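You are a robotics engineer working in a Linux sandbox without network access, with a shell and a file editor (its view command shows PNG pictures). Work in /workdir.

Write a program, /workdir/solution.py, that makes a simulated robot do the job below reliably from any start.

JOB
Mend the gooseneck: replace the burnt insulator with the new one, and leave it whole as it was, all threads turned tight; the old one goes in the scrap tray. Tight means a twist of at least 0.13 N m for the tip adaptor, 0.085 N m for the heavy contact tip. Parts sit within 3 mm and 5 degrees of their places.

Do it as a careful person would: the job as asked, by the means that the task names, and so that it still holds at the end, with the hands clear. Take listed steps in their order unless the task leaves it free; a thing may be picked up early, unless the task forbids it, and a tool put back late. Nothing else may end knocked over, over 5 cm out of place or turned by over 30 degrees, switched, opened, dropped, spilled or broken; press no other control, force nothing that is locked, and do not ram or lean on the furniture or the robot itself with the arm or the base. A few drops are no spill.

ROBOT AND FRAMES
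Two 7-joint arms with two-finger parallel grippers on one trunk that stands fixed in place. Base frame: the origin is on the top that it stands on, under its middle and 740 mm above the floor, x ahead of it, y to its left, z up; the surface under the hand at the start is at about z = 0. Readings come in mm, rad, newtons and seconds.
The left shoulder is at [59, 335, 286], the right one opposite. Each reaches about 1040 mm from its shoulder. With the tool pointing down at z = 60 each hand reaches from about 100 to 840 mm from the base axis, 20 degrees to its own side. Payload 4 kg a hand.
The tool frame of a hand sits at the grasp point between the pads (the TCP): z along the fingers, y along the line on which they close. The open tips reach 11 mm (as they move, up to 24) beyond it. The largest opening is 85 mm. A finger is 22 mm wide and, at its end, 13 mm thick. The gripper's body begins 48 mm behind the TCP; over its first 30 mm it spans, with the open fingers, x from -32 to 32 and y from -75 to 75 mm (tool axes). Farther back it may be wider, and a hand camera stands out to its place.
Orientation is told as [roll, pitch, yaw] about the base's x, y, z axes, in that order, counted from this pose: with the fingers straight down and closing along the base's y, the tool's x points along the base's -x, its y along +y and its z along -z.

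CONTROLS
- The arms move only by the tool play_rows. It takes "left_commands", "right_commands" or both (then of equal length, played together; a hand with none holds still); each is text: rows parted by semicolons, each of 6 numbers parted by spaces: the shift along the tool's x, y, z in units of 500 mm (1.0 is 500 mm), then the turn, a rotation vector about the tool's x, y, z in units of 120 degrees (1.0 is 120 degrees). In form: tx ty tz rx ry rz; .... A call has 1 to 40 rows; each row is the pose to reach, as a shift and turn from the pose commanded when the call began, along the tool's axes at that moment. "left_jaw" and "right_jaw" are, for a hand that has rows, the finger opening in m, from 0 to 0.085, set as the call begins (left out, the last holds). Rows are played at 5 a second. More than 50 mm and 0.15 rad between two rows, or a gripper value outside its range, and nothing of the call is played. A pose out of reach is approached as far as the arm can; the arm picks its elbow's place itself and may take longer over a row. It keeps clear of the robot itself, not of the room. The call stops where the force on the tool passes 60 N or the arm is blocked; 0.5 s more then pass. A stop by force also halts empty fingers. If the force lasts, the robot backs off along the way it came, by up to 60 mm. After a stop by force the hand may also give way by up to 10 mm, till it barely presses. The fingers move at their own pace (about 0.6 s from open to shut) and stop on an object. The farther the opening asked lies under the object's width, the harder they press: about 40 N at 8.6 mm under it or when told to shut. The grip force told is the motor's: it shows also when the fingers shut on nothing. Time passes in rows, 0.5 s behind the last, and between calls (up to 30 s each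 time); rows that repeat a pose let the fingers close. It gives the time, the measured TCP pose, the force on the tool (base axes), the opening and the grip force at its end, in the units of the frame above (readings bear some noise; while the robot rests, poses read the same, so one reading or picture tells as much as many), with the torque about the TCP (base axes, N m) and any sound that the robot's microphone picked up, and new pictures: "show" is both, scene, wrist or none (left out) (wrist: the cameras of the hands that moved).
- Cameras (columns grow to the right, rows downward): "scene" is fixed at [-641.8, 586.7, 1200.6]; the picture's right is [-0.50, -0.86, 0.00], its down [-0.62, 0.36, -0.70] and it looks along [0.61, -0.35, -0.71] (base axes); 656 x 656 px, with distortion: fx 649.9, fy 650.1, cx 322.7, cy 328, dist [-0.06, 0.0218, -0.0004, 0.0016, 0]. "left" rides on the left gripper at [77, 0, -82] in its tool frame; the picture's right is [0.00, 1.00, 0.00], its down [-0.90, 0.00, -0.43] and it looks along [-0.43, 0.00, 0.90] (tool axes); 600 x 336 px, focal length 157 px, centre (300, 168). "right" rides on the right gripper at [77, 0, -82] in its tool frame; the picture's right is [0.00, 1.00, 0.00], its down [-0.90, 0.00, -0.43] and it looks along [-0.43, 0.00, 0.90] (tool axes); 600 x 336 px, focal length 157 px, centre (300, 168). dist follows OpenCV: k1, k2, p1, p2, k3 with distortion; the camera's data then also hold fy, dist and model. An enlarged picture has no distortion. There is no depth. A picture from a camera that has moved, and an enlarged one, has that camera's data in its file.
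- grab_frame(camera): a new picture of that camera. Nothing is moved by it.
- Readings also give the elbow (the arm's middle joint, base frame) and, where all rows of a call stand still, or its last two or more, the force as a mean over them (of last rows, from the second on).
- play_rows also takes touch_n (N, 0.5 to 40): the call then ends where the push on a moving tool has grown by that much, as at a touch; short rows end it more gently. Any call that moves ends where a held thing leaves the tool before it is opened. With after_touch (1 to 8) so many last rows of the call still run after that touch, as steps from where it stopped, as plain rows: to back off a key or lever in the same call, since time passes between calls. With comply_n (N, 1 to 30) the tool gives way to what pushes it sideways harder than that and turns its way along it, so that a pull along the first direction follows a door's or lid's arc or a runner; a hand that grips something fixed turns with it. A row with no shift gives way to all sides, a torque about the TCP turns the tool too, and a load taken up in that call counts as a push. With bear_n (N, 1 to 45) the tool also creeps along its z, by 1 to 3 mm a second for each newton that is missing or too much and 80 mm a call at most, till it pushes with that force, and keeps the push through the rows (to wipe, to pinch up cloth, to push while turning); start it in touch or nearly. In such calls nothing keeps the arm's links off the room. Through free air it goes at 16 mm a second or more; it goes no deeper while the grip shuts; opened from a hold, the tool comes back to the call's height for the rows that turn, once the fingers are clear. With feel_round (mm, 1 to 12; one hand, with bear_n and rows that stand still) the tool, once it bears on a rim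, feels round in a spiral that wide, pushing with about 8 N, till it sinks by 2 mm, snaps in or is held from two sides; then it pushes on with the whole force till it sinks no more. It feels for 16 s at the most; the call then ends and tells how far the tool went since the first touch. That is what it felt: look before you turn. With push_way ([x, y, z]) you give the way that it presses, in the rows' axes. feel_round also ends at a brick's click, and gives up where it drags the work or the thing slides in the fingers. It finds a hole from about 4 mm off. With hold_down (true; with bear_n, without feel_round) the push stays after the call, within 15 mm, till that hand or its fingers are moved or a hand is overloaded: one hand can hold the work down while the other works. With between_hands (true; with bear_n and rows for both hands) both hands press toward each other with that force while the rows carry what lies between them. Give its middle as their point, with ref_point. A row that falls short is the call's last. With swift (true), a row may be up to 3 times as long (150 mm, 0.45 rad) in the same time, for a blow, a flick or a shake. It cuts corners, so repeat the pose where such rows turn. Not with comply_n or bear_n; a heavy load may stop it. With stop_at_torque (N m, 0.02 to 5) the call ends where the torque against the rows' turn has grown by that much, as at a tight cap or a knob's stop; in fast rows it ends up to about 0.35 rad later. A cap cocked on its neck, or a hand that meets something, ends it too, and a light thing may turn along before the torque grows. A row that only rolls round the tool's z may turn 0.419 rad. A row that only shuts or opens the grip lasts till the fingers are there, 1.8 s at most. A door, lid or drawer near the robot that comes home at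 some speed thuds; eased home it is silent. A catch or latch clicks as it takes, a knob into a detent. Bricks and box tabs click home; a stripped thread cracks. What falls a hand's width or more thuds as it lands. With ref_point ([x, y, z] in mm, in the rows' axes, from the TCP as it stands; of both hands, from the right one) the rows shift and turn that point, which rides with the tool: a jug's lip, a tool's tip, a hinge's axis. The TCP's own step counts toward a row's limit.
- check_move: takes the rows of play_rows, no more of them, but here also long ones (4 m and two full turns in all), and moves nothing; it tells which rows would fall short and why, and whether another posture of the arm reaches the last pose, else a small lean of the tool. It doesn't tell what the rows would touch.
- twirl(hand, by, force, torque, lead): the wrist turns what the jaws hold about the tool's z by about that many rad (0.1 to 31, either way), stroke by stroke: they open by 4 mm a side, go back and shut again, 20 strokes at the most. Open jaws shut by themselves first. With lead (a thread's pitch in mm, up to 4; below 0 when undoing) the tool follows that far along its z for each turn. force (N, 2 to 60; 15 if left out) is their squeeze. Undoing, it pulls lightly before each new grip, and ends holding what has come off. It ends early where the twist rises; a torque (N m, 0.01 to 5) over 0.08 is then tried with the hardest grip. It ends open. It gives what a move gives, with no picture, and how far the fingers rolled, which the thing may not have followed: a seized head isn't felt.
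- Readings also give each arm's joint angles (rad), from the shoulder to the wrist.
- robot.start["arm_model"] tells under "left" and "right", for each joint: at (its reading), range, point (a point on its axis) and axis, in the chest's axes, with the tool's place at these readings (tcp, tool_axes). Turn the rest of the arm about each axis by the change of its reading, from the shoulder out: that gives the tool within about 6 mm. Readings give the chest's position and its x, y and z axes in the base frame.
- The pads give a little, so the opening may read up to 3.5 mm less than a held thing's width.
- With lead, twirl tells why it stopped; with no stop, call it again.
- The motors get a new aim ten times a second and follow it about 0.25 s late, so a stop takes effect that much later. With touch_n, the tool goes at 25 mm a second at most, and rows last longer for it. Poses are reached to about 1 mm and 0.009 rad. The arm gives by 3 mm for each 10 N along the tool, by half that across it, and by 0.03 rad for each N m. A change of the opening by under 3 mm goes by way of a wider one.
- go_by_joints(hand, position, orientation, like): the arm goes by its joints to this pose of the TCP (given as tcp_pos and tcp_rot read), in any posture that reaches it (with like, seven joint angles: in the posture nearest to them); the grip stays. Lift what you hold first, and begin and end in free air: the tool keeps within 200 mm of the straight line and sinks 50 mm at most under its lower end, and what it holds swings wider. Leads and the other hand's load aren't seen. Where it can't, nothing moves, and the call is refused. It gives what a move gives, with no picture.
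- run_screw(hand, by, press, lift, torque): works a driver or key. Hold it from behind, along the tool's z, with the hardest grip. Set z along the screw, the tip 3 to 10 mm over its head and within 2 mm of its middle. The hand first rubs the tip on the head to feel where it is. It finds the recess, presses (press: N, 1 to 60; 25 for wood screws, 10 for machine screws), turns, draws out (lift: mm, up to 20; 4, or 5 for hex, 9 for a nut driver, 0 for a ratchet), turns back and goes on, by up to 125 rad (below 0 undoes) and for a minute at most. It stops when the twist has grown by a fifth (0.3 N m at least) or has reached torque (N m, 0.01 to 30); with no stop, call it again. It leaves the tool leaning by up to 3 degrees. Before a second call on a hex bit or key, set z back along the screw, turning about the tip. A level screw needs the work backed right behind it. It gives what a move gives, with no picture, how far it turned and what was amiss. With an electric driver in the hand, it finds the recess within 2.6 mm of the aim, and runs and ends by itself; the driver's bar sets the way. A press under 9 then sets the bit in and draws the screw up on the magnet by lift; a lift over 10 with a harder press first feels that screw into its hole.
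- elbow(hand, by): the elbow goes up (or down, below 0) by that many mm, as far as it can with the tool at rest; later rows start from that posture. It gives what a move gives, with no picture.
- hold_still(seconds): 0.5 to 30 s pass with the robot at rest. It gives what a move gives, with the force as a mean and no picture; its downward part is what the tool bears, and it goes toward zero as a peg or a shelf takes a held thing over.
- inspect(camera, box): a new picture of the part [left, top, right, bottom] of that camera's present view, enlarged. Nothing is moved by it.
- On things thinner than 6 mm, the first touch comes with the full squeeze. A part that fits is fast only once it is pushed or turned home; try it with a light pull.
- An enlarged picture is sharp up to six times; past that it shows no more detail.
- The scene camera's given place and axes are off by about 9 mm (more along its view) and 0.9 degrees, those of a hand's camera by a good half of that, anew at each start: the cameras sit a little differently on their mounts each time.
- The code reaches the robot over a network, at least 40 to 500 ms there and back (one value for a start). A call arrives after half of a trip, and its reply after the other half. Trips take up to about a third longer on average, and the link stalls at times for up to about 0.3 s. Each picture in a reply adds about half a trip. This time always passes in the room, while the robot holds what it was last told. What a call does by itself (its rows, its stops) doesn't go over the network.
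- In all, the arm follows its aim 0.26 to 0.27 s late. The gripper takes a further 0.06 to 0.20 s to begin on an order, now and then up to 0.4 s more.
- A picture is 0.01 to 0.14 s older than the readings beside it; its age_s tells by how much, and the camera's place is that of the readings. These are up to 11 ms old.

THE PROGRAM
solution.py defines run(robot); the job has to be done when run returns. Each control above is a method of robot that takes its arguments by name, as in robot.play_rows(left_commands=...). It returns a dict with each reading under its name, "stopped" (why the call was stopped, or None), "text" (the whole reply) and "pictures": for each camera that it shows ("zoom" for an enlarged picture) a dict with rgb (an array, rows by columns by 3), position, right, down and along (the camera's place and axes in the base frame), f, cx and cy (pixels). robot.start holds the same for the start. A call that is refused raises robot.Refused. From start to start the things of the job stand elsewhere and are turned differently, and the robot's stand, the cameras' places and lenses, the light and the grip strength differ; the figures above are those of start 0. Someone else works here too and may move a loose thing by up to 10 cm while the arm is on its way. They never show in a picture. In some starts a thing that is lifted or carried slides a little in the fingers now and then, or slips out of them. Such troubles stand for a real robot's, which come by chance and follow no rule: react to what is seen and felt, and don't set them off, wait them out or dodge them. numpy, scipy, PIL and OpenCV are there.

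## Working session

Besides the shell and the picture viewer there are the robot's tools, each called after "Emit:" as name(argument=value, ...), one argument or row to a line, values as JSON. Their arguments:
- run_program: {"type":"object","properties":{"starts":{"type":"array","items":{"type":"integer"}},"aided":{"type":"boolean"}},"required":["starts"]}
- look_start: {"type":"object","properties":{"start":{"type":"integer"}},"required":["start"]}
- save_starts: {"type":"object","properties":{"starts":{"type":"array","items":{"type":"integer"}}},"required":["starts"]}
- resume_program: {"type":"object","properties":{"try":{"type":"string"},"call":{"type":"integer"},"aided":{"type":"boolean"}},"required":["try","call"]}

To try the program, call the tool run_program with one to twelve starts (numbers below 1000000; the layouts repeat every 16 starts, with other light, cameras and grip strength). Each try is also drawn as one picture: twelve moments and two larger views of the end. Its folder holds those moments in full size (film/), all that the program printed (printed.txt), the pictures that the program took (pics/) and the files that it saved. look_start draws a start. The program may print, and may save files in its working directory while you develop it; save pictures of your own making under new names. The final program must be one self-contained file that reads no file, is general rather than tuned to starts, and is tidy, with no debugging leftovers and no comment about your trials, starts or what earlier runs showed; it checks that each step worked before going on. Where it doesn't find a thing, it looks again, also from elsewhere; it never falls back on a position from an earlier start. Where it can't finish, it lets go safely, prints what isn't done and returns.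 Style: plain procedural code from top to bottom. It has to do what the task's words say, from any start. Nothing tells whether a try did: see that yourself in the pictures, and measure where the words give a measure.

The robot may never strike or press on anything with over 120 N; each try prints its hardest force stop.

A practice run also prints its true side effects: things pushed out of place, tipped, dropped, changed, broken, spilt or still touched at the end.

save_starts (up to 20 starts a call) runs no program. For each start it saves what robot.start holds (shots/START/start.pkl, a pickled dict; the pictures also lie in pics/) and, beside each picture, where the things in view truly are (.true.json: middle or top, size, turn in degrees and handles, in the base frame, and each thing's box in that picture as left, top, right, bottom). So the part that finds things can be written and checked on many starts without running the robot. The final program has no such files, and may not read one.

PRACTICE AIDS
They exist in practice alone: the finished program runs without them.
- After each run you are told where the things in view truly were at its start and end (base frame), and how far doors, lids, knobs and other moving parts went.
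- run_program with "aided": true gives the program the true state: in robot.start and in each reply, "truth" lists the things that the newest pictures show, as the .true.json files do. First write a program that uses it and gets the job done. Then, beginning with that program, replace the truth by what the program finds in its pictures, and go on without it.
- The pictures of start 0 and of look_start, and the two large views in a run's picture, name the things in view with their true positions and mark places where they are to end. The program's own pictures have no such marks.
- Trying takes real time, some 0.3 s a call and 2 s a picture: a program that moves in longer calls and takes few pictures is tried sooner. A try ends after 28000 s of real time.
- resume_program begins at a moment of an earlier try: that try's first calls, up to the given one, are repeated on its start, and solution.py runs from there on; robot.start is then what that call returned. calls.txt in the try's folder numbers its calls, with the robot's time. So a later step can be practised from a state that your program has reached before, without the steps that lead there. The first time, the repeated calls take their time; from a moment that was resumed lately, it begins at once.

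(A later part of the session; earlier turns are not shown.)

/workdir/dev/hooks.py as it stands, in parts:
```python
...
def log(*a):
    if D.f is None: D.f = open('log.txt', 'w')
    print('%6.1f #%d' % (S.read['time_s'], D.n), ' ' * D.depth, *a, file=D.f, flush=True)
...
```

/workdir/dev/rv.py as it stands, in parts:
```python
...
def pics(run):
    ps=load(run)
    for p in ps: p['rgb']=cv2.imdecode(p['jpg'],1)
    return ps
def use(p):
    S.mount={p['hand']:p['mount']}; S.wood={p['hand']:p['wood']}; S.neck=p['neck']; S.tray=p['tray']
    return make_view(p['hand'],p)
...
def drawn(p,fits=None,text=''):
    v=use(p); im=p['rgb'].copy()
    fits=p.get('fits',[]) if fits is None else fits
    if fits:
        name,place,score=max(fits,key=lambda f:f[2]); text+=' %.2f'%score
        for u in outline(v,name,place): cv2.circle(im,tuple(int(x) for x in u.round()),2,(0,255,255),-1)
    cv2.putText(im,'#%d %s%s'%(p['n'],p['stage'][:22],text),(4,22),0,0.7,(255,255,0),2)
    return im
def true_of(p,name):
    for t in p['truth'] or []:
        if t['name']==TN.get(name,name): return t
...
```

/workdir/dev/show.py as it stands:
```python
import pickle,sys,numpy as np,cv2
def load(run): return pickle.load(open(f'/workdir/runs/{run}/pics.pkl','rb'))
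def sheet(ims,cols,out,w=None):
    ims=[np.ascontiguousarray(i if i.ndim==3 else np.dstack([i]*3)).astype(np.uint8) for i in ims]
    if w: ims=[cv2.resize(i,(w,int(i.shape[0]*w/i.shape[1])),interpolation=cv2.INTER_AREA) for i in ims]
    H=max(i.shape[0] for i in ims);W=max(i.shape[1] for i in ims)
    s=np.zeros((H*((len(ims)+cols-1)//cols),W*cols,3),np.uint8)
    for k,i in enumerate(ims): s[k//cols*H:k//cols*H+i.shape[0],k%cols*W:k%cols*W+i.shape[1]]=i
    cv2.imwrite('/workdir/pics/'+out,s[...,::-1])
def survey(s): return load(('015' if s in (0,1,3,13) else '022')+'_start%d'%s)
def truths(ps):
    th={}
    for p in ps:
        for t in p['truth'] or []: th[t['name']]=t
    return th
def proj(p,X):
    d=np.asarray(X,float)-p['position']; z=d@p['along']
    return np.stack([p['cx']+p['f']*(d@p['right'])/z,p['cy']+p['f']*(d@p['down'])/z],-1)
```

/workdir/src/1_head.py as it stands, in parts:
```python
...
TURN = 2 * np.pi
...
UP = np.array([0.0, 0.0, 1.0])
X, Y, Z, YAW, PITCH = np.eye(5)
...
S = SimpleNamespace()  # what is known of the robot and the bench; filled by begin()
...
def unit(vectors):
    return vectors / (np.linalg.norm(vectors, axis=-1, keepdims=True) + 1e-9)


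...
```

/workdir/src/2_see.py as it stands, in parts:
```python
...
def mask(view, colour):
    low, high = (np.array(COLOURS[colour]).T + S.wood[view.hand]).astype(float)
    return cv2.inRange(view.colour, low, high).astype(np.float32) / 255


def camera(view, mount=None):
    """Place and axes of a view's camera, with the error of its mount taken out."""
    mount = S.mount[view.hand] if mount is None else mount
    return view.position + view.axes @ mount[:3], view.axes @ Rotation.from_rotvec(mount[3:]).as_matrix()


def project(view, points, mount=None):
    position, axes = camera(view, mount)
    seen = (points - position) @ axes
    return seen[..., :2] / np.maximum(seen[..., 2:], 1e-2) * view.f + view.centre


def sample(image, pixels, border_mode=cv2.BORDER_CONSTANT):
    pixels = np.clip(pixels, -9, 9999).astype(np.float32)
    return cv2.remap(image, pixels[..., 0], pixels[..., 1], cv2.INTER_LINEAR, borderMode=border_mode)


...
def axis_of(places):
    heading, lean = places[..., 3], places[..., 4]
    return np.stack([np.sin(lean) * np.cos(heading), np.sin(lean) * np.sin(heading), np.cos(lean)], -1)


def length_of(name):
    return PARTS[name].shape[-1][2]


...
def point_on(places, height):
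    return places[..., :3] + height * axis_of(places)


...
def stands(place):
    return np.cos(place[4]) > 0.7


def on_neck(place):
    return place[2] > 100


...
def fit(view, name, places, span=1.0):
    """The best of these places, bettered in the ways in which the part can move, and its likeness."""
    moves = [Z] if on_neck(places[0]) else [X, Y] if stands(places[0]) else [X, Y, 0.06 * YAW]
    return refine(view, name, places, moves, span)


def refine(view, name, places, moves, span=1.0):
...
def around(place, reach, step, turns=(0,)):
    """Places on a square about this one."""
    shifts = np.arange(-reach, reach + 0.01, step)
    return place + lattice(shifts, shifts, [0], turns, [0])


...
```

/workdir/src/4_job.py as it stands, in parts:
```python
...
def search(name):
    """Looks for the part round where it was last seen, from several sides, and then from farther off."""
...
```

```bash
cd /workdir && python3 - <<'EOF'
import re,glob,collections,numpy as np
res=collections.defaultdict(list); low=[]
for f in sorted(glob.glob('runs/03[0-5]*/log.txt')+glob.glob('runs/029*/log.txt')):
    for l in open(f):
        m=re.search(r'refine _ ([a-z ]+) _ \[(\d)\] ([\d.]*) ?-> ([\d.]+) mid \[([^\]]*)\].*T\(\[([^\]]*)\] tilt (\d+).*@(\d+)\)',l)
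        if not m: continue
        n=int(re.search(r'#(\d+)',l).group(1))
        mid=np.array(m.group(5).split(),float); t=np.array(m.group(6).split(','),float); tilt=int(m.group(7))
        lying=45<tilt<135; s=float(m.group(4))
        if np.linalg.norm(mid-t)>15 or n!=int(m.group(8)):
            res[m.group(1),m.group(2),m.group(3)].append((s,f[5:-8],n))
        elif (m.group(2)=='3')==lying and np.linalg.norm(mid-t)<5 and s<{'guard':.55,'head':.5,'nozzle':.62}.get(m.group(1),.7) and not lying: low.append((m.group(1),m.group(2),m.group(3),s,f[5:-8],n))
for k in sorted(res): v=sorted(res[k])[::-1]; print(k,len(v),v[:4])
for l in sorted(low): print(l,end=' ')
EOF
```

```text
('burnt insulator', '1', '1.0') 1 [(0.96, '034_start0', 378)]
('burnt insulator', '1', '2.5') 3 [(0.0, '032_start5', 476), (0.0, '032_start5', 454), (0.0, '032_start5', 264)]
('burnt insulator', '2', '1.0') 1 [(0.94, '034_start0', 392)]
('burnt insulator', '2', '2.5') 2 [(0.25, '032_start5', 264), (0.15, '032_start5', 454)]
('burnt insulator', '3', '1.0') 1 [(0.75, '034_start0', 392)]
('burnt insulator', '3', '2.5') 2 [(0.32, '032_start5', 264), (0.17, '032_start5', 454)]
('guard', '1', '2.5') 113 [(0.01, '034_start0', 84), (0.0, '035_start10', 309), (0.0, '034_start8', 305), (0.0, '034_start8', 301)]
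('guard', '2', '1.0') 7 [(0.92, '034_start0', 298), (0.89, '034_start0', 466), (0.89, '034_start0', 315), (0.89, '034_start0', 302)]
('guard', '2', '2.5') 111 [(0.37, '031_start0', 76), (0.34, '032_start7', 309), (0.06, '032_start1', 892), (0.06, '032_start1', 728)]
('guard', '3', '1.0') 7 [(0.61, '034_start0', 302), (0.6, '034_start0', 466), (0.6, '034_start0', 315), (0.53, '034_start0', 298)]
('guard', '3', '2.5') 111 [(0.44, '032_start7', 309), (0.43, '031_start0', 76), (0.13, '032_start1', 728), (0.1, '032_start1', 257)]
('head', '1', '1.0') 7 [(0.67, '034_start0', 331), (0.67, '034_start0', 318), (0.61, '034_start0', 429), (0.59, '034_start0', 426)]
('head', '1', '2.5') 11 [(0.1, '032_start13', 309), (0.09, '030_start12', 259), (0.04, '032_start13', 572), (0.04, '032_start13', 524)]
('head', '2', '1.0') 4 [(0.71, '034_start0', 412), (0.71, '034_start0', 375), (0.51, '035_start10', 241), (0.04, '034_start3', 139)]
('head', '2', '2.5') 10 [(0.38, '032_start13', 309), (0.32, '032_start9', 144), (0.29, '034_start3', 145), (0.29, '034_start15', 159)]
('head', '3', '2.5') 1 [(0.26, '030_start12', 259)]
('new insulator', '1', '1.0') 2 [(0.97, '034_start0', 409), (0.95, '035_start10', 238)]
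('new insulator', '1', '2.5') 70 [(0.07, '035_start5', 806), (0.06, '035_start5', 1196), (0.06, '035_start5', 1001), (0.06, '035_start5', 611)]
('new insulator', '2', '1.0') 2 [(0.97, '034_start0', 395), (0.0, '035_start1', 230)]
('new insulator', '2', '2.5') 63 [(0.29, '035_start5', 802), (0.29, '035_start5', 607), (0.29, '035_start5', 217), (0.26, '035_start5', 1192)]
('new insulator', '3', '1.0') 2 [(0.71, '034_start0', 395), (0.0, '035_start1', 230)]
('new insulator', '3', '2.5') 63 [(0.32, '035_start5', 1192), (0.31, '035_start5', 802), (0.31, '035_start5', 607), (0.29, '035_start5', 997)]
('nozzle', '1', '2.5') 17 [(0.16, '030_start0', 345), (0.1, '030_start0', 391), (0.08, '030_start0', 386), (0.07, '030_start0', 357)]
('nozzle', '2', '2.5') 17 [(0.68, '030_start0', 548), (0.64, '030_start0', 602), (0.64, '030_start0', 575), (0.56, '032_start7', 81)]
('nozzle', '3', '1.0') 2 [(0.7, '030_start0', 262), (0.28, '032_start7', 72)]
('nozzle', '3', '2.5') 14 [(0.71, '030_start0', 575), (0.7, '030_start0', 602), (0.7, '030_start0', 548), (0.65, '030_start0', 523)]
('burnt insulator', '1', '1.0', 0.61, '030_start12', 216) ('guard', '1', '1.0', 0.43, '035_start5', 68) ('guard', '1', '1.0', 0.53, '031_start40', 64) ('guard', '1', '1.0', 0.54, '035_start7', 67) ('head', '1', '1.0', 0.45, '030_start0', 224) ('head', '1', '1.0', 0.46, '032_start3', 511) ('head', '1', '1.0', 0.48, '035_start4', 266) ('head', '1', '1.0', 0.49, '031_start43', 438) ('head', '1', '1.0', 0.49, '032_start3', 435) ('head', '1', '1.0', 0.49, '034_start3', 298) ('head', '2', '1.0', 0.46, '030_start12', 197) ('new insulator', '1', '1.0', 0.64, '031_start41', 166) ('nozzle', '1', '1.0', 0.53, '031_start41', 250) ('nozzle', '1', '1.0', 0.56, '031_start41', 46) ('nozzle', '2', '', 0.43, '031_start44', 40) ('nozzle',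 '2', '', 0.43, '031_start47', 33) ('nozzle', '2', '', 0.46, '031_start41', 37) ('nozzle', '2', '', 0.47, '032_start6', 38) ('nozzle', '2', '', 0.48, '031_start41', 37) ('nozzle', '2', '', 0.49, '031_start41', 25) ('nozzle', '2', '', 0.49, '032_start6', 42) ('nozzle', '2', '', 0.5, '031_start41', 34) ('nozzle', '2', '', 0.5, '031_start41', 37) ('nozzle', '2', '', 0.51, '031_start41', 37) ('nozzle', '2', '', 0.54, '030_start12', 38) ('nozzle', '2', '', 0.54, '031_start41', 30) ('nozzle', '2', '', 0.54, '035_start5', 40) ('nozzle', '2', '', 0.55, '031_start12', 39) ('nozzle', '2', '', 0.55, '032_start5', 38) ('nozzle', '2', '', 0.55, '032_start6', 30) ('nozzle', '2', '', 0.57, '030_start12', 41) ('nozzle', '2', '', 0.57, '031_start12', 43) ('nozzle', '2', '', 0.57, '031_start41', 37) ('nozzle', '2', '', 0.57, '031_start41', 37) ('nozzle', '2', '', 0.57, '031_start47', 37) ('nozzle', '2', '', 0.57, '032_start6', 42) ('nozzle', '2', '', 0.58, '031_start12', 35) ('nozzle', '2', '', 0.59, '035_start14', 39) ('nozzle', '2', '', 0.6, '031_start44', 40) ('nozzle', '2', '', 0.6, '031_start47', 40) ('nozzle', '2', '', 0.6, '031_start47', 40) ('nozzle', '2', '', 0.6, '032_start5', 34) ('nozzle', '2', '', 0.6, '035_start1', 43) ('nozzle', '2', '', 0.6, '035_start5', 36) ('nozzle', '2', '', 0.61, '030_start12', 34) ('nozzle', '2', '', 0.61, '032_start1', 41) ('nozzle', '2', '', 0.61, '032_start6', 34) ('nozzle', '2', '', 0.61, '035_start6', 40) ('nozzle', '2', '', 0.61, '035_start6', 43) 
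```

```bash
cd /workdir && grep -HE "refine _ nozzle _ \[2\] -> 0\.([0-3]|4[0-6])" runs/03*/log.txt runs/029*/log.txt | sed -E 's/ +/ /g' | cut -c1-170; grep -h "= calibrate" runs/03*/log.txt | grep -oE "float64\([0-9.]+" | cut -d'(' -f2 | sort -rn | head -8 | cut -c1-5 | tr '\n' ' '; python3 dev/rv.py 031_start41 20 50
```

```text
runs/031_start41/log.txt: 57.9 #37 = refine _ nozzle _ [2] -> 0.46 mid [ 158.24 -156.48 165. ] [0. 0.] T([158.0, -155.0, 165.0] tilt 0 yaw 90.0 @37)
runs/031_start44/log.txt: 51.1 #37 = refine _ nozzle _ [2] -> 0.40 mid [ 150.75 -158. 165. ] [0. 0.] T([158.0, -155.0, 165.0] tilt 0 yaw 90.0 @37)
runs/031_start44/log.txt: 54.1 #40 = refine _ nozzle _ [2] -> 0.43 mid [ 159.1 -155.61 165. ] [0. 0.] T([158.0, -155.0, 165.0] tilt 0 yaw 90.0 @40)
runs/031_start47/log.txt: 46.0 #33 = refine _ nozzle _ [2] -> 0.43 mid [ 91. 103.25 165. ] [0. 0.] T([92.0, 105.0, 165.0] tilt 0 yaw -90.0 @33)
0.893 0.831 0.792 0.602 0.566 0.537 0.505 0.498 6 [(336, 600, 3), (336, 600, 3), (336, 600, 3)]grep: runs/029*/log.txt: No such file or directory
```

View /workdir/pics/v.png

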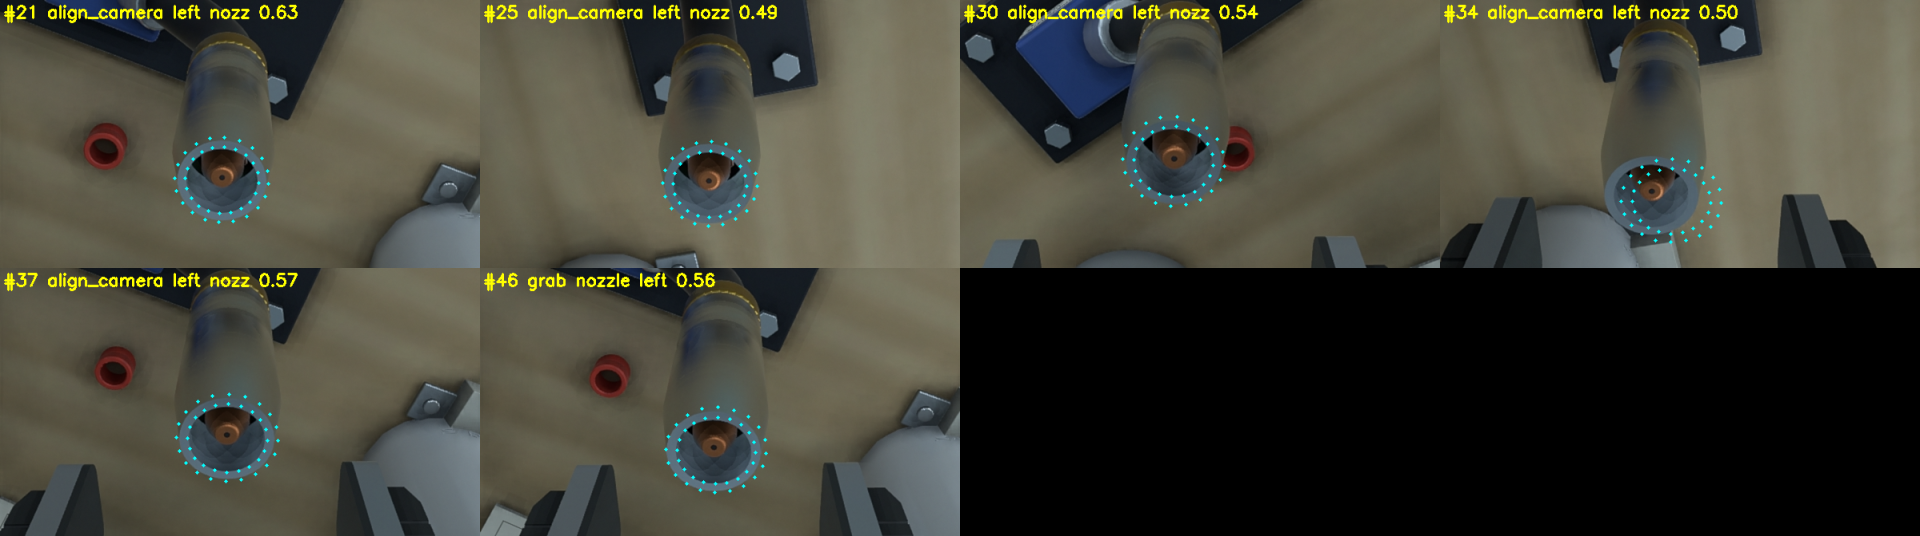

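```bash
cd /workdir && cat > /tmp/t.py <<'EOF'
__name__='x'; exec(open('/workdir/dev/rv.py').read())
import os
for run in sorted(os.listdir('runs')):
    if not run.startswith(('031','034','035','030')) : continue
    ps=[p for p in pics(run) if p['stage'].startswith('align_camera') and p.get('fits') and p['fits'][0][0]=='nozzle']
    out=[]
    for p in ps[:5]:
        v=use(p); name,place,score=p['fits'][0]
        a=np.arange(0,TURN,0.1); ring=lambda r: place[:3]+80*UP+r*np.column_stack([np.cos(a),np.sin(a),0*a])
        c=sample(v.colour,project(v,ring(10.25)[None]))[0]-p['wood']
        m=sample(mask(v,'steel'),project(v,ring(10.25)[None]))[0].mean()
        st=lambda r1,r2: np.tanh(np.linalg.norm(sample(v.colour,project(v,ring(r1)[None]))[0]-sample(v.colour,project(v,ring(r2)[None]))[0],axis=1)/0.3).mean()
        out.append(np.r_[score,np.median(c,0),m,st(9.6,8.4),st(10.9,12.1)])
    o=np.array(out); print(run,'min',o.min(0),'max',o.max(0)[1:4])
EOF
python3 /tmp/t.py
```

```text
030_start0 min [ 0.85 -0.2   0.2   0.06  0.92  0.99  0.78] max [-0.08  0.29  0.92]
030_start11 min [ 0.65 -0.19  0.27  0.17  1.    0.92  0.5 ] max [-0.15  0.28  0.68]
030_start12 min [ 0.54 -0.22  0.29 -0.13  0.67  0.68  0.45] max [-0.2   0.3   0.14]
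030_start2 min [ 0.78 -0.23  0.29 -0.14  1.    0.89  0.74] max [-0.21  0.31  0.01]
031_start0 min [ 0.85 -0.2   0.2   0.05  1.    0.99  0.78] max [-0.08  0.29  0.91]
031_start12 min [ 0.55 -0.22  0.29 -0.    0.7   0.73  0.54] max [-0.2   0.3   0.13]
031_start2 min [ 0.78 -0.23  0.29 -0.13  1.    0.88  0.73] max [-0.21  0.31  0.01]
031_start40 min [ 0.78 -0.23  0.3  -0.02  1.    0.81  0.68] max [-0.2   0.31  0.23]
031_start41 min [ 0.49 -0.22  0.29  0.04  0.83  0.53  0.45] max [-0.2   0.3   0.22]
031_start42 min [ 0.8  -0.23  0.25 -0.06  1.    0.97  0.79] max [-0.14  0.28  0.82]
031_start43 min [ 0.62 -0.21  0.25 -0.01  1.    0.87  0.43] max [-0.14  0.29  0.68]
031_start44 min [ 0.4  -0.23  0.3  -0.17  0.69  0.53  0.43] max [-0.21  0.3   0.08]
031_start45 min [ 0.87 -0.2   0.27  0.1   1.    0.98  0.82] max [-0.15  0.29  0.66]
031_start46 min [ 0.81 -0.2   0.26  0.12  1.    0.75  0.82] max [-0.16  0.29  0.6 ]
031_start47 min [ 0.43 -0.16  0.14  0.03  0.57  0.67  0.36] max [-0.03  0.27  0.76]
031_start48 min [ 0.51 -0.17  0.17  0.07  0.7   0.65  0.4 ] max [-0.06  0.27  0.79]
034_start0 min [ 0.85 -0.19  0.2   0.06  0.94  0.99  0.77] max [-0.08  0.29  0.91]
034_start10 min [ 0.72 -0.23  0.21 -0.29  1.    0.91  0.81] max [-0.08  0.3   0.77]
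034_start15 min [ 0.63 -0.19  0.23  0.22  1.    0.86  0.48] max [-0.06  0.28  1.07]
034_start3 min [ 0.7  -0.22  0.2  -0.19  1.    0.98  0.52] max [-0.03  0.28  0.84]Traceback (most recent call last):
  File "/tmp/t.py", line 14, in <module>
    o=np.array(out); print(run,'min',o.min(0),'max',o.max(0)[1:4])
                                     ~~~~~^^^
    return umr_minimum(a, axis, None, out, keepdims, initial, where)
ValueError: zero-size array to reduction operation minimum which has no identity
```

```bash
cd /workdir && cat > /tmp/t.py <<'EOF'
__name__='x'; exec(open('/workdir/dev/rv.py').read())
ims=[]
for run in ('031_start44','031_start47','031_start48'):
    ps=[p for p in pics(run) if p['stage'].startswith('align_camera') and p.get('fits') and p['fits'][0][0]=='nozzle']
    ps=sorted(ps[:5],key=lambda p:p['fits'][0][2])[:2]
    for p in ps:
        im=drawn(p,p['fits'][:1],run[-7:]); v=use(p); m=(np.dstack([mask(v,'steel')]*3)*255).astype(np.uint8)
        c=project(v,p['fits'][0][1][:3]+80*UP).astype(int); sl=np.s_[max(c[1]-100,0):max(c[1]-100,0)+200, c[0]-100:c[0]+100]
        ims.append(cv2.resize(np.vstack([im[sl],m[sl]]),(320,640)))
cv2.imwrite('pics/v.png',np.hstack(ims)[...,::-1])
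EOF
python3 /tmp/t.py
```

```text
(no output)
```

View /workdir/pics/v.png

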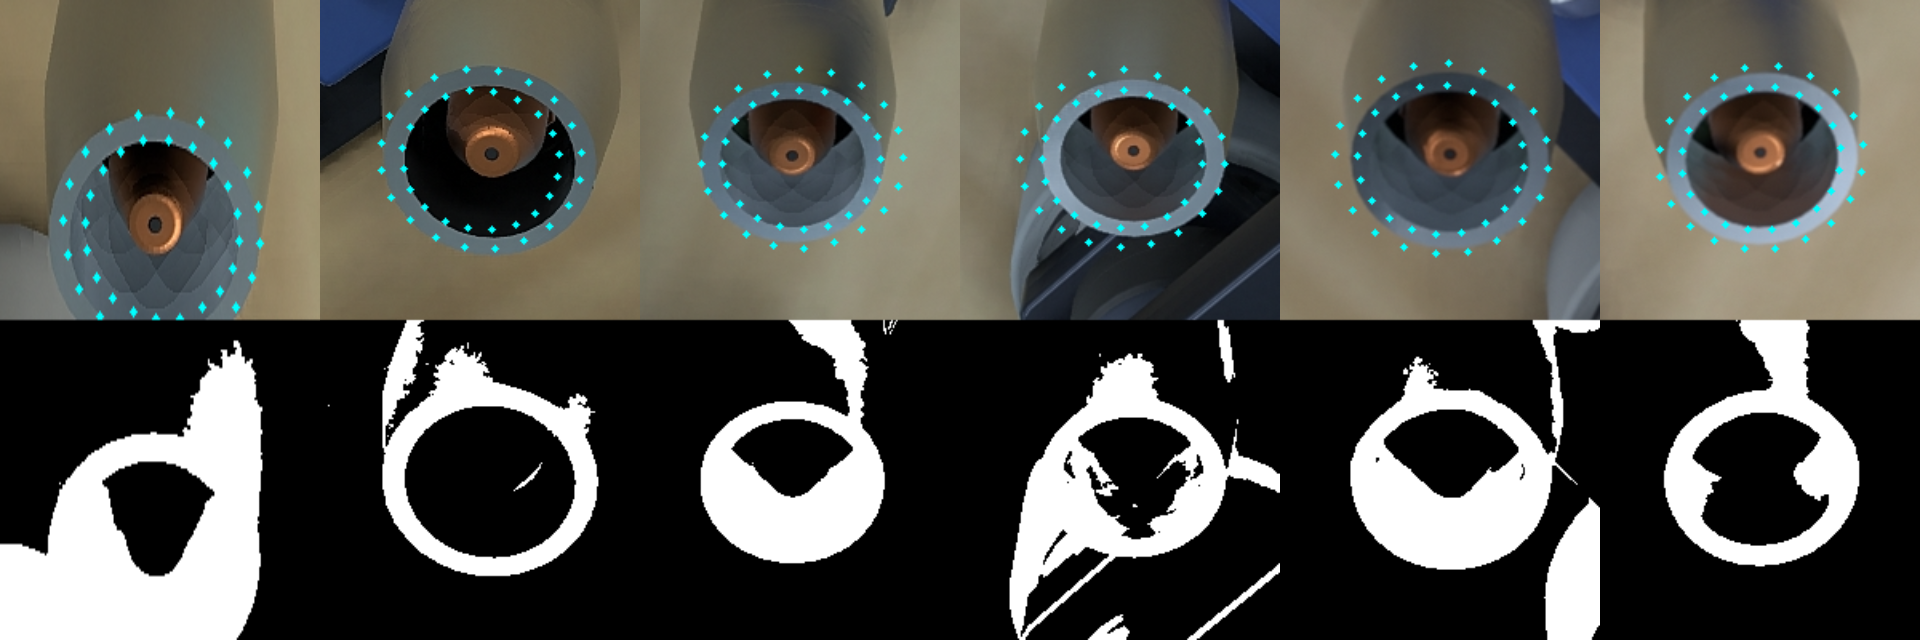

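```bash
cd /workdir && cat > /tmp/t.py <<'EOF'
__name__='x'; exec(open('/workdir/dev/rv.py').read())
import os
def locate(view,name,place,reach):
    sight=np.r_[unit(point_on(place,length_of(name))-camera(view)[0]),0,0]
    moves=[X,Y,3*sight]+([] if stands(place) else [0.06*YAW])
    return refine(view,name,np.vstack([around(place+d*sight,reach,1) for d in (-7,0,7)]),moves)
def calibrate2(views,name,places,height,w=0.12):
    top=length_of(name)*axis_of(places[0])
    seen=[(point_on(place,length_of(name))-camera(view)[0])@camera(view)[1] for view,place in zip(views,places)]
    def misfit(guess):
        point=np.r_[guess[:2],height]+top
        errors=[]
        for view,s in zip(views,seen):
            pos,axes=camera(view,guess[2:]); e=(point-pos)@axes-s
            errors.append(e-(1-w)*(e@unit(s))*unit(s))
        return np.r_[np.ravel(errors),0.2*guess[2:5]/3.5,0.2*guess[5:]/0.006]
    r=least_squares(misfit,np.r_[places[0][:2],np.zeros(6)],x_scale=[1]*5+[0.005]*3)
    S.mount[views[0].hand]=r.x[2:]
    return np.r_[r.x[:2],height,places[0][3:]],np.abs(r.fun[:-6]).max()
rows=[]
for run in sorted(os.listdir('runs')):
    if not run.startswith(('031','034','035','032')) or run in('034_start4',): continue
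    al=pics(run)
    ps=[p for p in al if p['stage'].startswith('align_camera') and p.get('fits') and p['fits'][0][0]=='nozzle'][:5]
    hand=ps[0]['hand']; views=[use(p) for p in ps]; S.mount={hand:np.zeros(6)}
    t=np.array(true_of(ps[0],'nozzle')['centre'])
    f=[locate(v,'nozzle',p['fits'][0][1],5) for v,p in zip(views,ps)]
    place,mis=calibrate2(views,'nozzle',[x[0] for x in f],125)
    f2=[locate(v,'nozzle',place,2) for v in views]
    place,mis=calibrate2(views,'nozzle',[x[0] for x in f2],125)
    new=S.mount[hand].copy()
    later=[p for p in al if p['hand']==hand and p['n']>ps[-1]['n'] and p.get('fits') and p['f']>400]
    old=later[0]['mount']; res={0:[],1:[]}
    for p in later:
        name,pl,sc=max(p['fits'],key=lambda f:f[2]); tt=true_of(p,name)
        if sc<0.4 or tt is None or not stands(pl): continue
        for k,m in enumerate((old,new)):
            v=use(p); S.mount={hand:m}
            if on_neck(pl):
                xy=(pl[:2] if k==0 else place[:2]); q,s=fit(v,name,np.r_[xy,pl[2:]]+np.arange(-4,5)[:,None]*Z)
            else: q,s=fit(v,name,around(pl,3,1))
            e=point_on(q,length_of(name)/2 if name!='head' else 52.5)-tt['centre']
            res[k].append((s,on_neck(pl),*e))
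    r0,r1=np.array(res[0]),np.array(res[1])
    st=lambda r:'sc %.2f/%.2f dz %.1f xy %.1f'%(r[:,0].min(),r[:,0].mean(),np.abs(r[r[:,1]>0,4]).max(),np.linalg.norm(r[r[:,1]==0,2:4],axis=1).max())
    print(run[2:],'first %.2f>%.2f'%(min(p['fits'][0][2] for p in ps),min(x[1] for x in f)),'mis %.2f'%mis,'neck',(later[0]['neck'][:2]-t[:2]).round(1),(place[:2]-t[:2]).round(1),'mz %.1f>%.1f'%(old[2],new[2]),'|',st(r0),'|',st(r1),flush=True)
EOF
python3 /tmp/t.py
```

```text
1_start0 first 0.85>0.86 mis 0.23 neck [-0.4 -0.7] [-0.3 -0.6] mz -1.0>-4.0 | sc 0.51/0.78 dz 1.5 xy 1.2 | sc 0.52/0.78 dz 2.2 xy 1.2
1_start12 first 0.55>0.84 mis 0.16 neck [-0.9  0.4] [-1.   0.5] mz 8.1>8.0 | sc 0.54/0.77 dz 1.5 xy 1.0 | sc 0.51/0.77 dz 1.5 xy 1.2
1_start2 first 0.78>0.79 mis 0.18 neck [-0.4 -0.9] [-0.3 -0.9] mz 0.1>-3.2 | sc 0.55/0.80 dz 1.0 xy 1.6 | sc 0.55/0.80 dz 0.8 xy 1.6
1_start40 first 0.78>0.78 mis 0.12 neck [-0.1  1.2] [-0.1  1.3] mz 0.8>-0.2 | sc 0.53/0.80 dz 1.2 xy 2.8 | sc 0.53/0.80 dz 1.5 xy 3.4
1_start41 first 0.49>0.68 mis 0.28 neck [ 0.8 -1.2] [ 0.2 -0.9] mz -0.2>-7.9 | sc 0.51/0.67 dz 3.2 xy 1.6 | sc 0.54/0.77 dz 1.0 xy 1.4
1_start42 first 0.80>0.86 mis 0.27 neck [-0.4 -0.2] [-0.4 -0.2] mz 5.5>3.9 | sc 0.57/0.80 dz 1.0 xy 1.1 | sc 0.55/0.79 dz 1.5 xy 1.1
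1_start43 first 0.62>0.87 mis 0.20 neck [-0.9  0.2] [-0.7  0.3] mz -5.2>-9.8 | sc 0.49/0.79 dz 1.2 xy 1.3 | sc 0.48/0.81 dz 1.2 xy 1.6
1_start44 first 0.40>0.43 mis 1.98 neck [ 0.6 -0.7] [ 0.6 -0.5] mz 5.0>3.5 | sc 0.51/0.71 dz 3.0 xy 1.5 | sc 0.44/0.68 dz 5.8 xy 1.8
1_start45 first 0.87>0.87 mis 0.11 neck [ 0.4 -0.5] [ 0.4 -0.5] mz 2.4>1.0 | sc 0.53/0.79 dz 2.2 xy 1.3 | sc 0.53/0.79 dz 2.0 xy 1.1
1_start46 first 0.81>0.81 mis 0.15 neck [0.5 0.4] [0.5 0.4] mz 2.1>0.2 | sc 0.50/0.80 dz 1.5 xy 1.5 | sc 0.50/0.80 dz 2.0 xy 1.5
1_start47 first 0.43>0.82 mis 0.26 neck [0.  0.5] [-0.   0.4] mz -7.3>-14.7 | sc 0.52/0.73 dz 1.5 xy 1.0 | sc 0.52/0.79 dz 1.8 xy 1.0
1_start48 first 0.51>0.79 mis 0.19 neck [-0.6 -0.4] [-0.9 -0.4] mz -2.9>-5.3 | sc 0.50/0.79 dz 1.0 xy 1.1 | sc 0.45/0.79 dz 1.2 xy 1.1
2_start1 first 0.55>0.68 mis 0.21 neck [-0.3  0.5] [-0.3  0.3] mz -1.1>-6.0 | sc 0.64/0.74 dz 0.8 xy 0.8 | sc 0.64/0.80 dz 0.2 xy 1.0
2_start10 first 0.72>0.82 mis 0.23 neck [ 0.1 -0.5] [ 0.  -0.5] mz 7.5>5.8 | sc 0.55/0.79 dz 1.5 xy 0.8 | sc 0.55/0.79 dz 2.2 xy 0.8
2_start13 first 0.86>0.86 mis 0.23 neck [-0.4 -0.7] [-0.4 -0.6] mz 3.8>-1.0 | sc 0.63/0.76 dz 1.0 xy 1.1 | sc 0.61/0.78 dz 1.8 xy 1.1
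2_start3 first 0.69>0.85 mis 0.17 neck [ 0.3 -0.3] [ 0.3 -0.5] mz -2.8>-5.1 | sc 0.46/0.75 dz 2.5 xy 1.0 | sc 0.34/0.72 dz 4.5 xy 1.1
2_start5 first 0.55>0.88 mis 0.17 neck [-0.6  0.3] [-0.3  0.4] mz -5.7>-11.0 | sc 0.51/0.78 dz 1.2 xy 1.2 | sc 0.48/0.82 dz 1.0 xy 1.2
2_start6 first 0.47>0.54 mis 0.28 neck [-0.5 -0.4] [-0.7 -0.4] mz 1.0>-3.0 | sc 0.55/0.74 dz 1.5 xy 1.7 | sc 0.55/0.75 dz 1.5 xy 1.5
2_start7 first 0.82>0.88 mis 0.24 neck [-0.7  0.8] [-0.6  0.8] mz -1.3>-5.4 | sc 0.53/0.77 dz 1.8 xy 1.5 | sc 0.53/0.79 dz 1.8 xy 2.5
2_start9 first 0.52>0.81 mis 0.27 neck [ 0.9 -0.2] [ 0.9 -0.2] mz 5.0>6.2 | sc 0.47/0.75 dz 7.0 xy 3.5 | sc 0.44/0.76 dz 8.2 xy 4.0
4_start0 first 0.85>0.86 mis 0.23 neck [-0.4 -0.8] [-0.1 -0.7] mz -0.6>-4.0 | sc 0.70/0.83 dz 0.8 xy 0.9 | sc 0.65/0.84 dz 1.2 xy 0.9
4_start10 first 0.72>0.83 mis 0.19 neck [-0.1 -0.5] [-0.1 -0.4] mz 6.6>6.1 | sc 0.55/0.84 dz 1.0 xy 0.8 | sc 0.55/0.84 dz 1.0 xy 0.8
4_start15 first 0.63>0.86 mis 0.25 neck [-0.4  0.6] [-0.3  0.6] mz -5.9>-11.0 | sc 0.52/0.75 dz 1.0 xy 1.3 | sc 0.53/0.76 dz 1.0 xy 1.3
4_start3 first 0.70>0.85 mis 0.21 neck [ 0.3 -0.2] [ 0.2 -0.4] mz -4.5>-5.0 | sc 0.49/0.77 dz 2.0 xy 1.1 | sc 0.46/0.76 dz 1.8 xy 1.2
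4_start8 first 0.75>0.76 mis 0.21 neck [0.  0.5] [0.1 0.5] mz 2.6>0.7 | sc 0.73/0.82 dz 0.8 xy 1.0 | sc 0.72/0.82 dz 0.8 xy 1.0
5_start1 first 0.54>0.68 mis 0.21 neck [-0.3  0.7] [-0.3  0.4] mz -1.3>-5.6 | sc 0.54/0.78 dz 0.8 xy 1.6 | sc 0.55/0.81 dz 1.0 xy 1.1
5_start10 first 0.77>0.84 mis 0.24 neck [-0.2 -0.3] [-0.  -0.2] mz 5.4>5.3 | sc 0.52/0.84 dz 1.0 xy 1.1 | sc 0.53/0.84 dz 1.0 xy 1.0
5_start11 first 0.64>0.87 mis 0.22 neck [-0.5  0.8] [-0.4  0.9] mz -3.3>-7.7 | sc 0.54/0.79 dz 0.8 xy 1.3 | sc 0.53/0.81 dz 1.8 xy 1.5
5_start13 first 0.85>0.85 mis 0.39 neck [-0.6 -0.5] [-0.5 -0.5] mz 3.1>-1.5 | sc 0.56/0.74 dz 0.8 xy 1.1 | sc 0.54/0.76 dz 1.8 xy 1.3
5_start14 first 0.59>0.87 mis 0.33 neck [-0.7  0.1] [-0.7  0.1] mz 7.7>7.1 | sc 0.53/0.82 dz 1.5 xy 1.5 | sc 0.53/0.81 dz 1.5 xy 1.5
5_start4 first 0.88>0.88 mis 0.12 neck [-0.5  0.6] [-0.5  0.4] mz 2.3>1.8 | sc 0.48/0.80 dz 1.5 xy 1.6 | sc 0.48/0.79 dz 1.0 xy 1.6
5_start5 first 0.54>0.88 mis 0.20 neck [-0.4  0.5] [-0.1  0.4] mz -6.4>-11.2 | sc 0.43/0.79 dz 0.8 xy 1.2 | sc 0.46/0.81 dz 0.8 xy 1.5
5_start6 first 0.61>0.67 mis 0.25 neck [-0.5 -0.5] [-0.6 -0.4] mz 0.7>-2.7 | sc 0.55/0.75 dz 1.5 xy 1.2 | sc 0.54/0.76 dz 1.8 xy 0.9
5_start7 first 0.83>0.88 mis 0.20 neck [-0.9  0.9] [-0.7  0.9] mz -1.9>-5.0 | sc 0.54/0.77 dz 2.0 xy 1.5 | sc 0.56/0.78 dz 2.5 xy 1.5
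5_start9 first 0.52>0.81 mis 0.24 neck [ 0.7 -0.4] [ 0.7 -0.3] mz 6.3>6.4 | sc 0.45/0.77 dz 6.5 xy 1.6 | sc 0.45/0.77 dz 6.8 xy 1.5
```

```bash
cd /workdir && ls && cat mk.sh && wc -l src/*.py && cat src/1_head.py
```

```text
dev
mk.sh
pics
runs
sheet.py
shots
solution.py
src
src_024
src_029
src_032
start0
#!/bin/sh
# mk.sh final | mk.sh dev [extra files]
cd /workdir
if [ "$1" = final ]; then cat src/*.py > solution.py; else shift; cat src/*.py dev/hooks.py "$@" > solution.py; fi
python3 -m py_compile solution.py && rm -rf __pycache__
  138 src/1_head.py
  298 src/2_see.py
  310 src/3_move.py
  677 src/4_job.py
 1423 total
"""Mends the gooseneck: swaps its burnt insulator for the new one.

One arm, the worker, takes off the nozzle and the spatter guard, unscrews the "head" (adaptor,
diffuser and contact tip in one piece), stands them on the bench, swaps the insulators and builds
all up again. The other arm helps with what lies out of the worker's reach.

Lengths are in mm, angles in rad. A pose of a hand is [x, y, z, yaw, pitch] of its TCP.
A place of a part is [x, y, z, heading, lean]: the middle of its foot and the way its axis points.
A site of a large thing is [x, y, yaw].
"""
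import re
from types import SimpleNamespace

import cv2
import numpy as np
from scipy.optimize import least_squares
from scipy.spatial.transform import Rotation

HANDS = ('left', 'right')
SHOULDER = {'left': np.array([60.0, 330.0, 286.0]), 'right': np.array([60.0, -330.0, 286.0])}
OUTWARD = {'left': 1, 'right': -1}
TURN = 2 * np.pi
HEX = TURN / 6
DOWN = np.diag([-1.0, 1.0, -1.0])
UP = np.array([0.0, 0.0, 1.0])
X, Y, Z, YAW, PITCH = np.eye(5)
ROLLS = np.arange(0.35, TURN - 0.3, 0.35)  # yaws that the wrist allows, from the arm's bearing
FINE_ROLLS = np.arange(0.35, TURN - 0.3, 0.175)
PITCHES = (0, -0.3, 0.3, -0.45, 0.45, -0.6, 0.6)

LEAD = 1.25  # of the adaptor's thread
THREAD = 4.5  # how far the head sinks as it is screwed in
SLIDE = 20  # how far a carried part is allowed for to hang lower than it was gripped
SPACING = 130  # between parts on the bench, so that the hand fits between them
TIGHT = 0.19  # N m on the tip, which passes through both threads
FLANK = 1.7  # the width of the lying nozzle's flanks, which mirror the bench
SURE = 0.4  # the least likeness at which a part counts as seen on the gooseneck

# Ranges of log(red/green), log(blue/green) and log(brightness), counted from the bench's wood.
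COLOURS = {
    'wood': ((-0.06, 0.07), (-0.14, 0.10), (-1.0, 0.6)),
    'plate': ((-0.30, -0.13), (0.26, 0.47), (-2.0, -0.45)),
    'blue': ((-0.80, -0.22), (0.50, 1.20), (-1.3, 0.4)),
    'yellow': ((-0.05, 0.22), (-1.60, -0.25), (-1.3, 0.7)),
    'white': ((-0.22, -0.05), (0.10, 0.36), (-0.4, 1.3)),
    'steel': ((-0.35, -0.02), (0.10, 0.50), (-0.6, 1.5)),
    'red': ((0.22, 1.60), (-0.05, 0.50), (-1.9, 0.6)),
    'green': ((-0.90, -0.20), (-0.25, 0.19), (-1.7, 0.6)),
    'copper': ((0.15, 0.80), (-0.50, 0.08), (-1.5, 0.9)),
    'burnt': ((-0.10, 0.35), (-0.45, 0.40), (-2.5, -0.4)),
}

# shape: stretches (from height, radius, to height, radius, colour) along the axis; bore: radius
# of the opening on top; home: height of the foot on the gooseneck; draw: how far it is lifted to
# come off; grip: height of the TCP over the foot, and width: between the pads there; waist: the
# height at which it is gripped when it lies; sure: the least likeness at which it counts as seen
# on the bench.
PARTS = {
    'nozzle': SimpleNamespace(
        shape=[(0, 14, 62, 14, 'steel'), (62, 14, 80, 11.5, 'steel')],
        bore=9, home=125, draw=120, grip=48, width=27.7, waist=42, sure=0.57),
    'guard': SimpleNamespace(
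        shape=[(0, 10.3, 14, 10.3, 'green')],
        bore=7.7, home=171, draw=50, grip=26.5, width=20.2, waist=7, sure=0.5),
    'head': SimpleNamespace(
        shape=[(12, 9, 23, 9, 'yellow'), (23, 9.2, 41, 9.2, 'white'),
               (41, 6.5, 58, 6.5, 'copper'), (58, 5.8, 72.5, 3.5, 'copper')],
        bore=0, home=130, draw=35, grip=69.5, width=12.5, waist=31, sure=0.4),
    'burnt insulator': SimpleNamespace(
        shape=[(0, 10.5, 16, 10.5, 'burnt')],
        bore=0, home=125, draw=35, grip=26.5, width=20.7, waist=8, sure=0.5),
    'new insulator': SimpleNamespace(
        shape=[(0, 10.5, 16, 10.5, 'red')],
        bore=7.5, home=125, draw=35, grip=26.5, width=20.7, waist=8, sure=0.5),
}

CELL = 5
GRID = np.stack(np.meshgrid(np.arange(-400, 900, CELL), np.arange(-800, 800, CELL),
                            indexing='ij'), -1).astype(float)

S = SimpleNamespace()  # what is known of the robot and the bench; filled by begin()


class Setback(Exception):
    """A try that failed and may be made again."""


def unit(vectors):
    return vectors / (np.linalg.norm(vectors, axis=-1, keepdims=True) + 1e-9)


def toward(angle):
    return np.array([np.cos(angle), np.sin(angle), 0.0])


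def apart(points, point):
    """Distance as seen from above."""
    return np.linalg.norm(points[..., :2] - point[:2], axis=-1)


def lattice(*ranges):
    """All combinations of the given values, one to a row."""
    return np.stack(np.meshgrid(*ranges, indexing='ij'), -1).reshape(-1, len(ranges)).astype(float)


def border(left, right, half_width, z, count=9):
    """Points round a rectangle."""
    return np.vstack([lattice(np.linspace(left, right, count), [-half_width, half_width], [z]),
                      lattice([left, right], np.linspace(-half_width, half_width, count), [z])])


def placed(points, site):
    """Points given in the frame of a thing at that site, in the base frame."""
    return Rotation.from_euler('z', site[2]).apply(points) + [site[0], site[1], 0]


def within(points, site, left, right, half_width):
    """Whether the points lie over that rectangle of a thing."""
    offsets = points[..., :2] - site[:2]
    along, across = offsets @ toward(site[2])[:2], offsets @ toward(site[2] + np.pi / 2)[:2]
    return (left < along) & (along < right) & (np.abs(across) < half_width)


def cell_of(points):
    """Indices into the grid over the bench."""
    cells = np.round((points[:, :2] - GRID[0, 0]) / CELL).astype(int)
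    return tuple(np.clip(cells, 0, np.subtract(GRID.shape[:2], 1)).T)


def other(hand):
    return HANDS[hand == 'left']


def call(name, **arguments):
    reply = getattr(S.robot, name)(**arguments)
    S.read.update(reply)
    return reply
```

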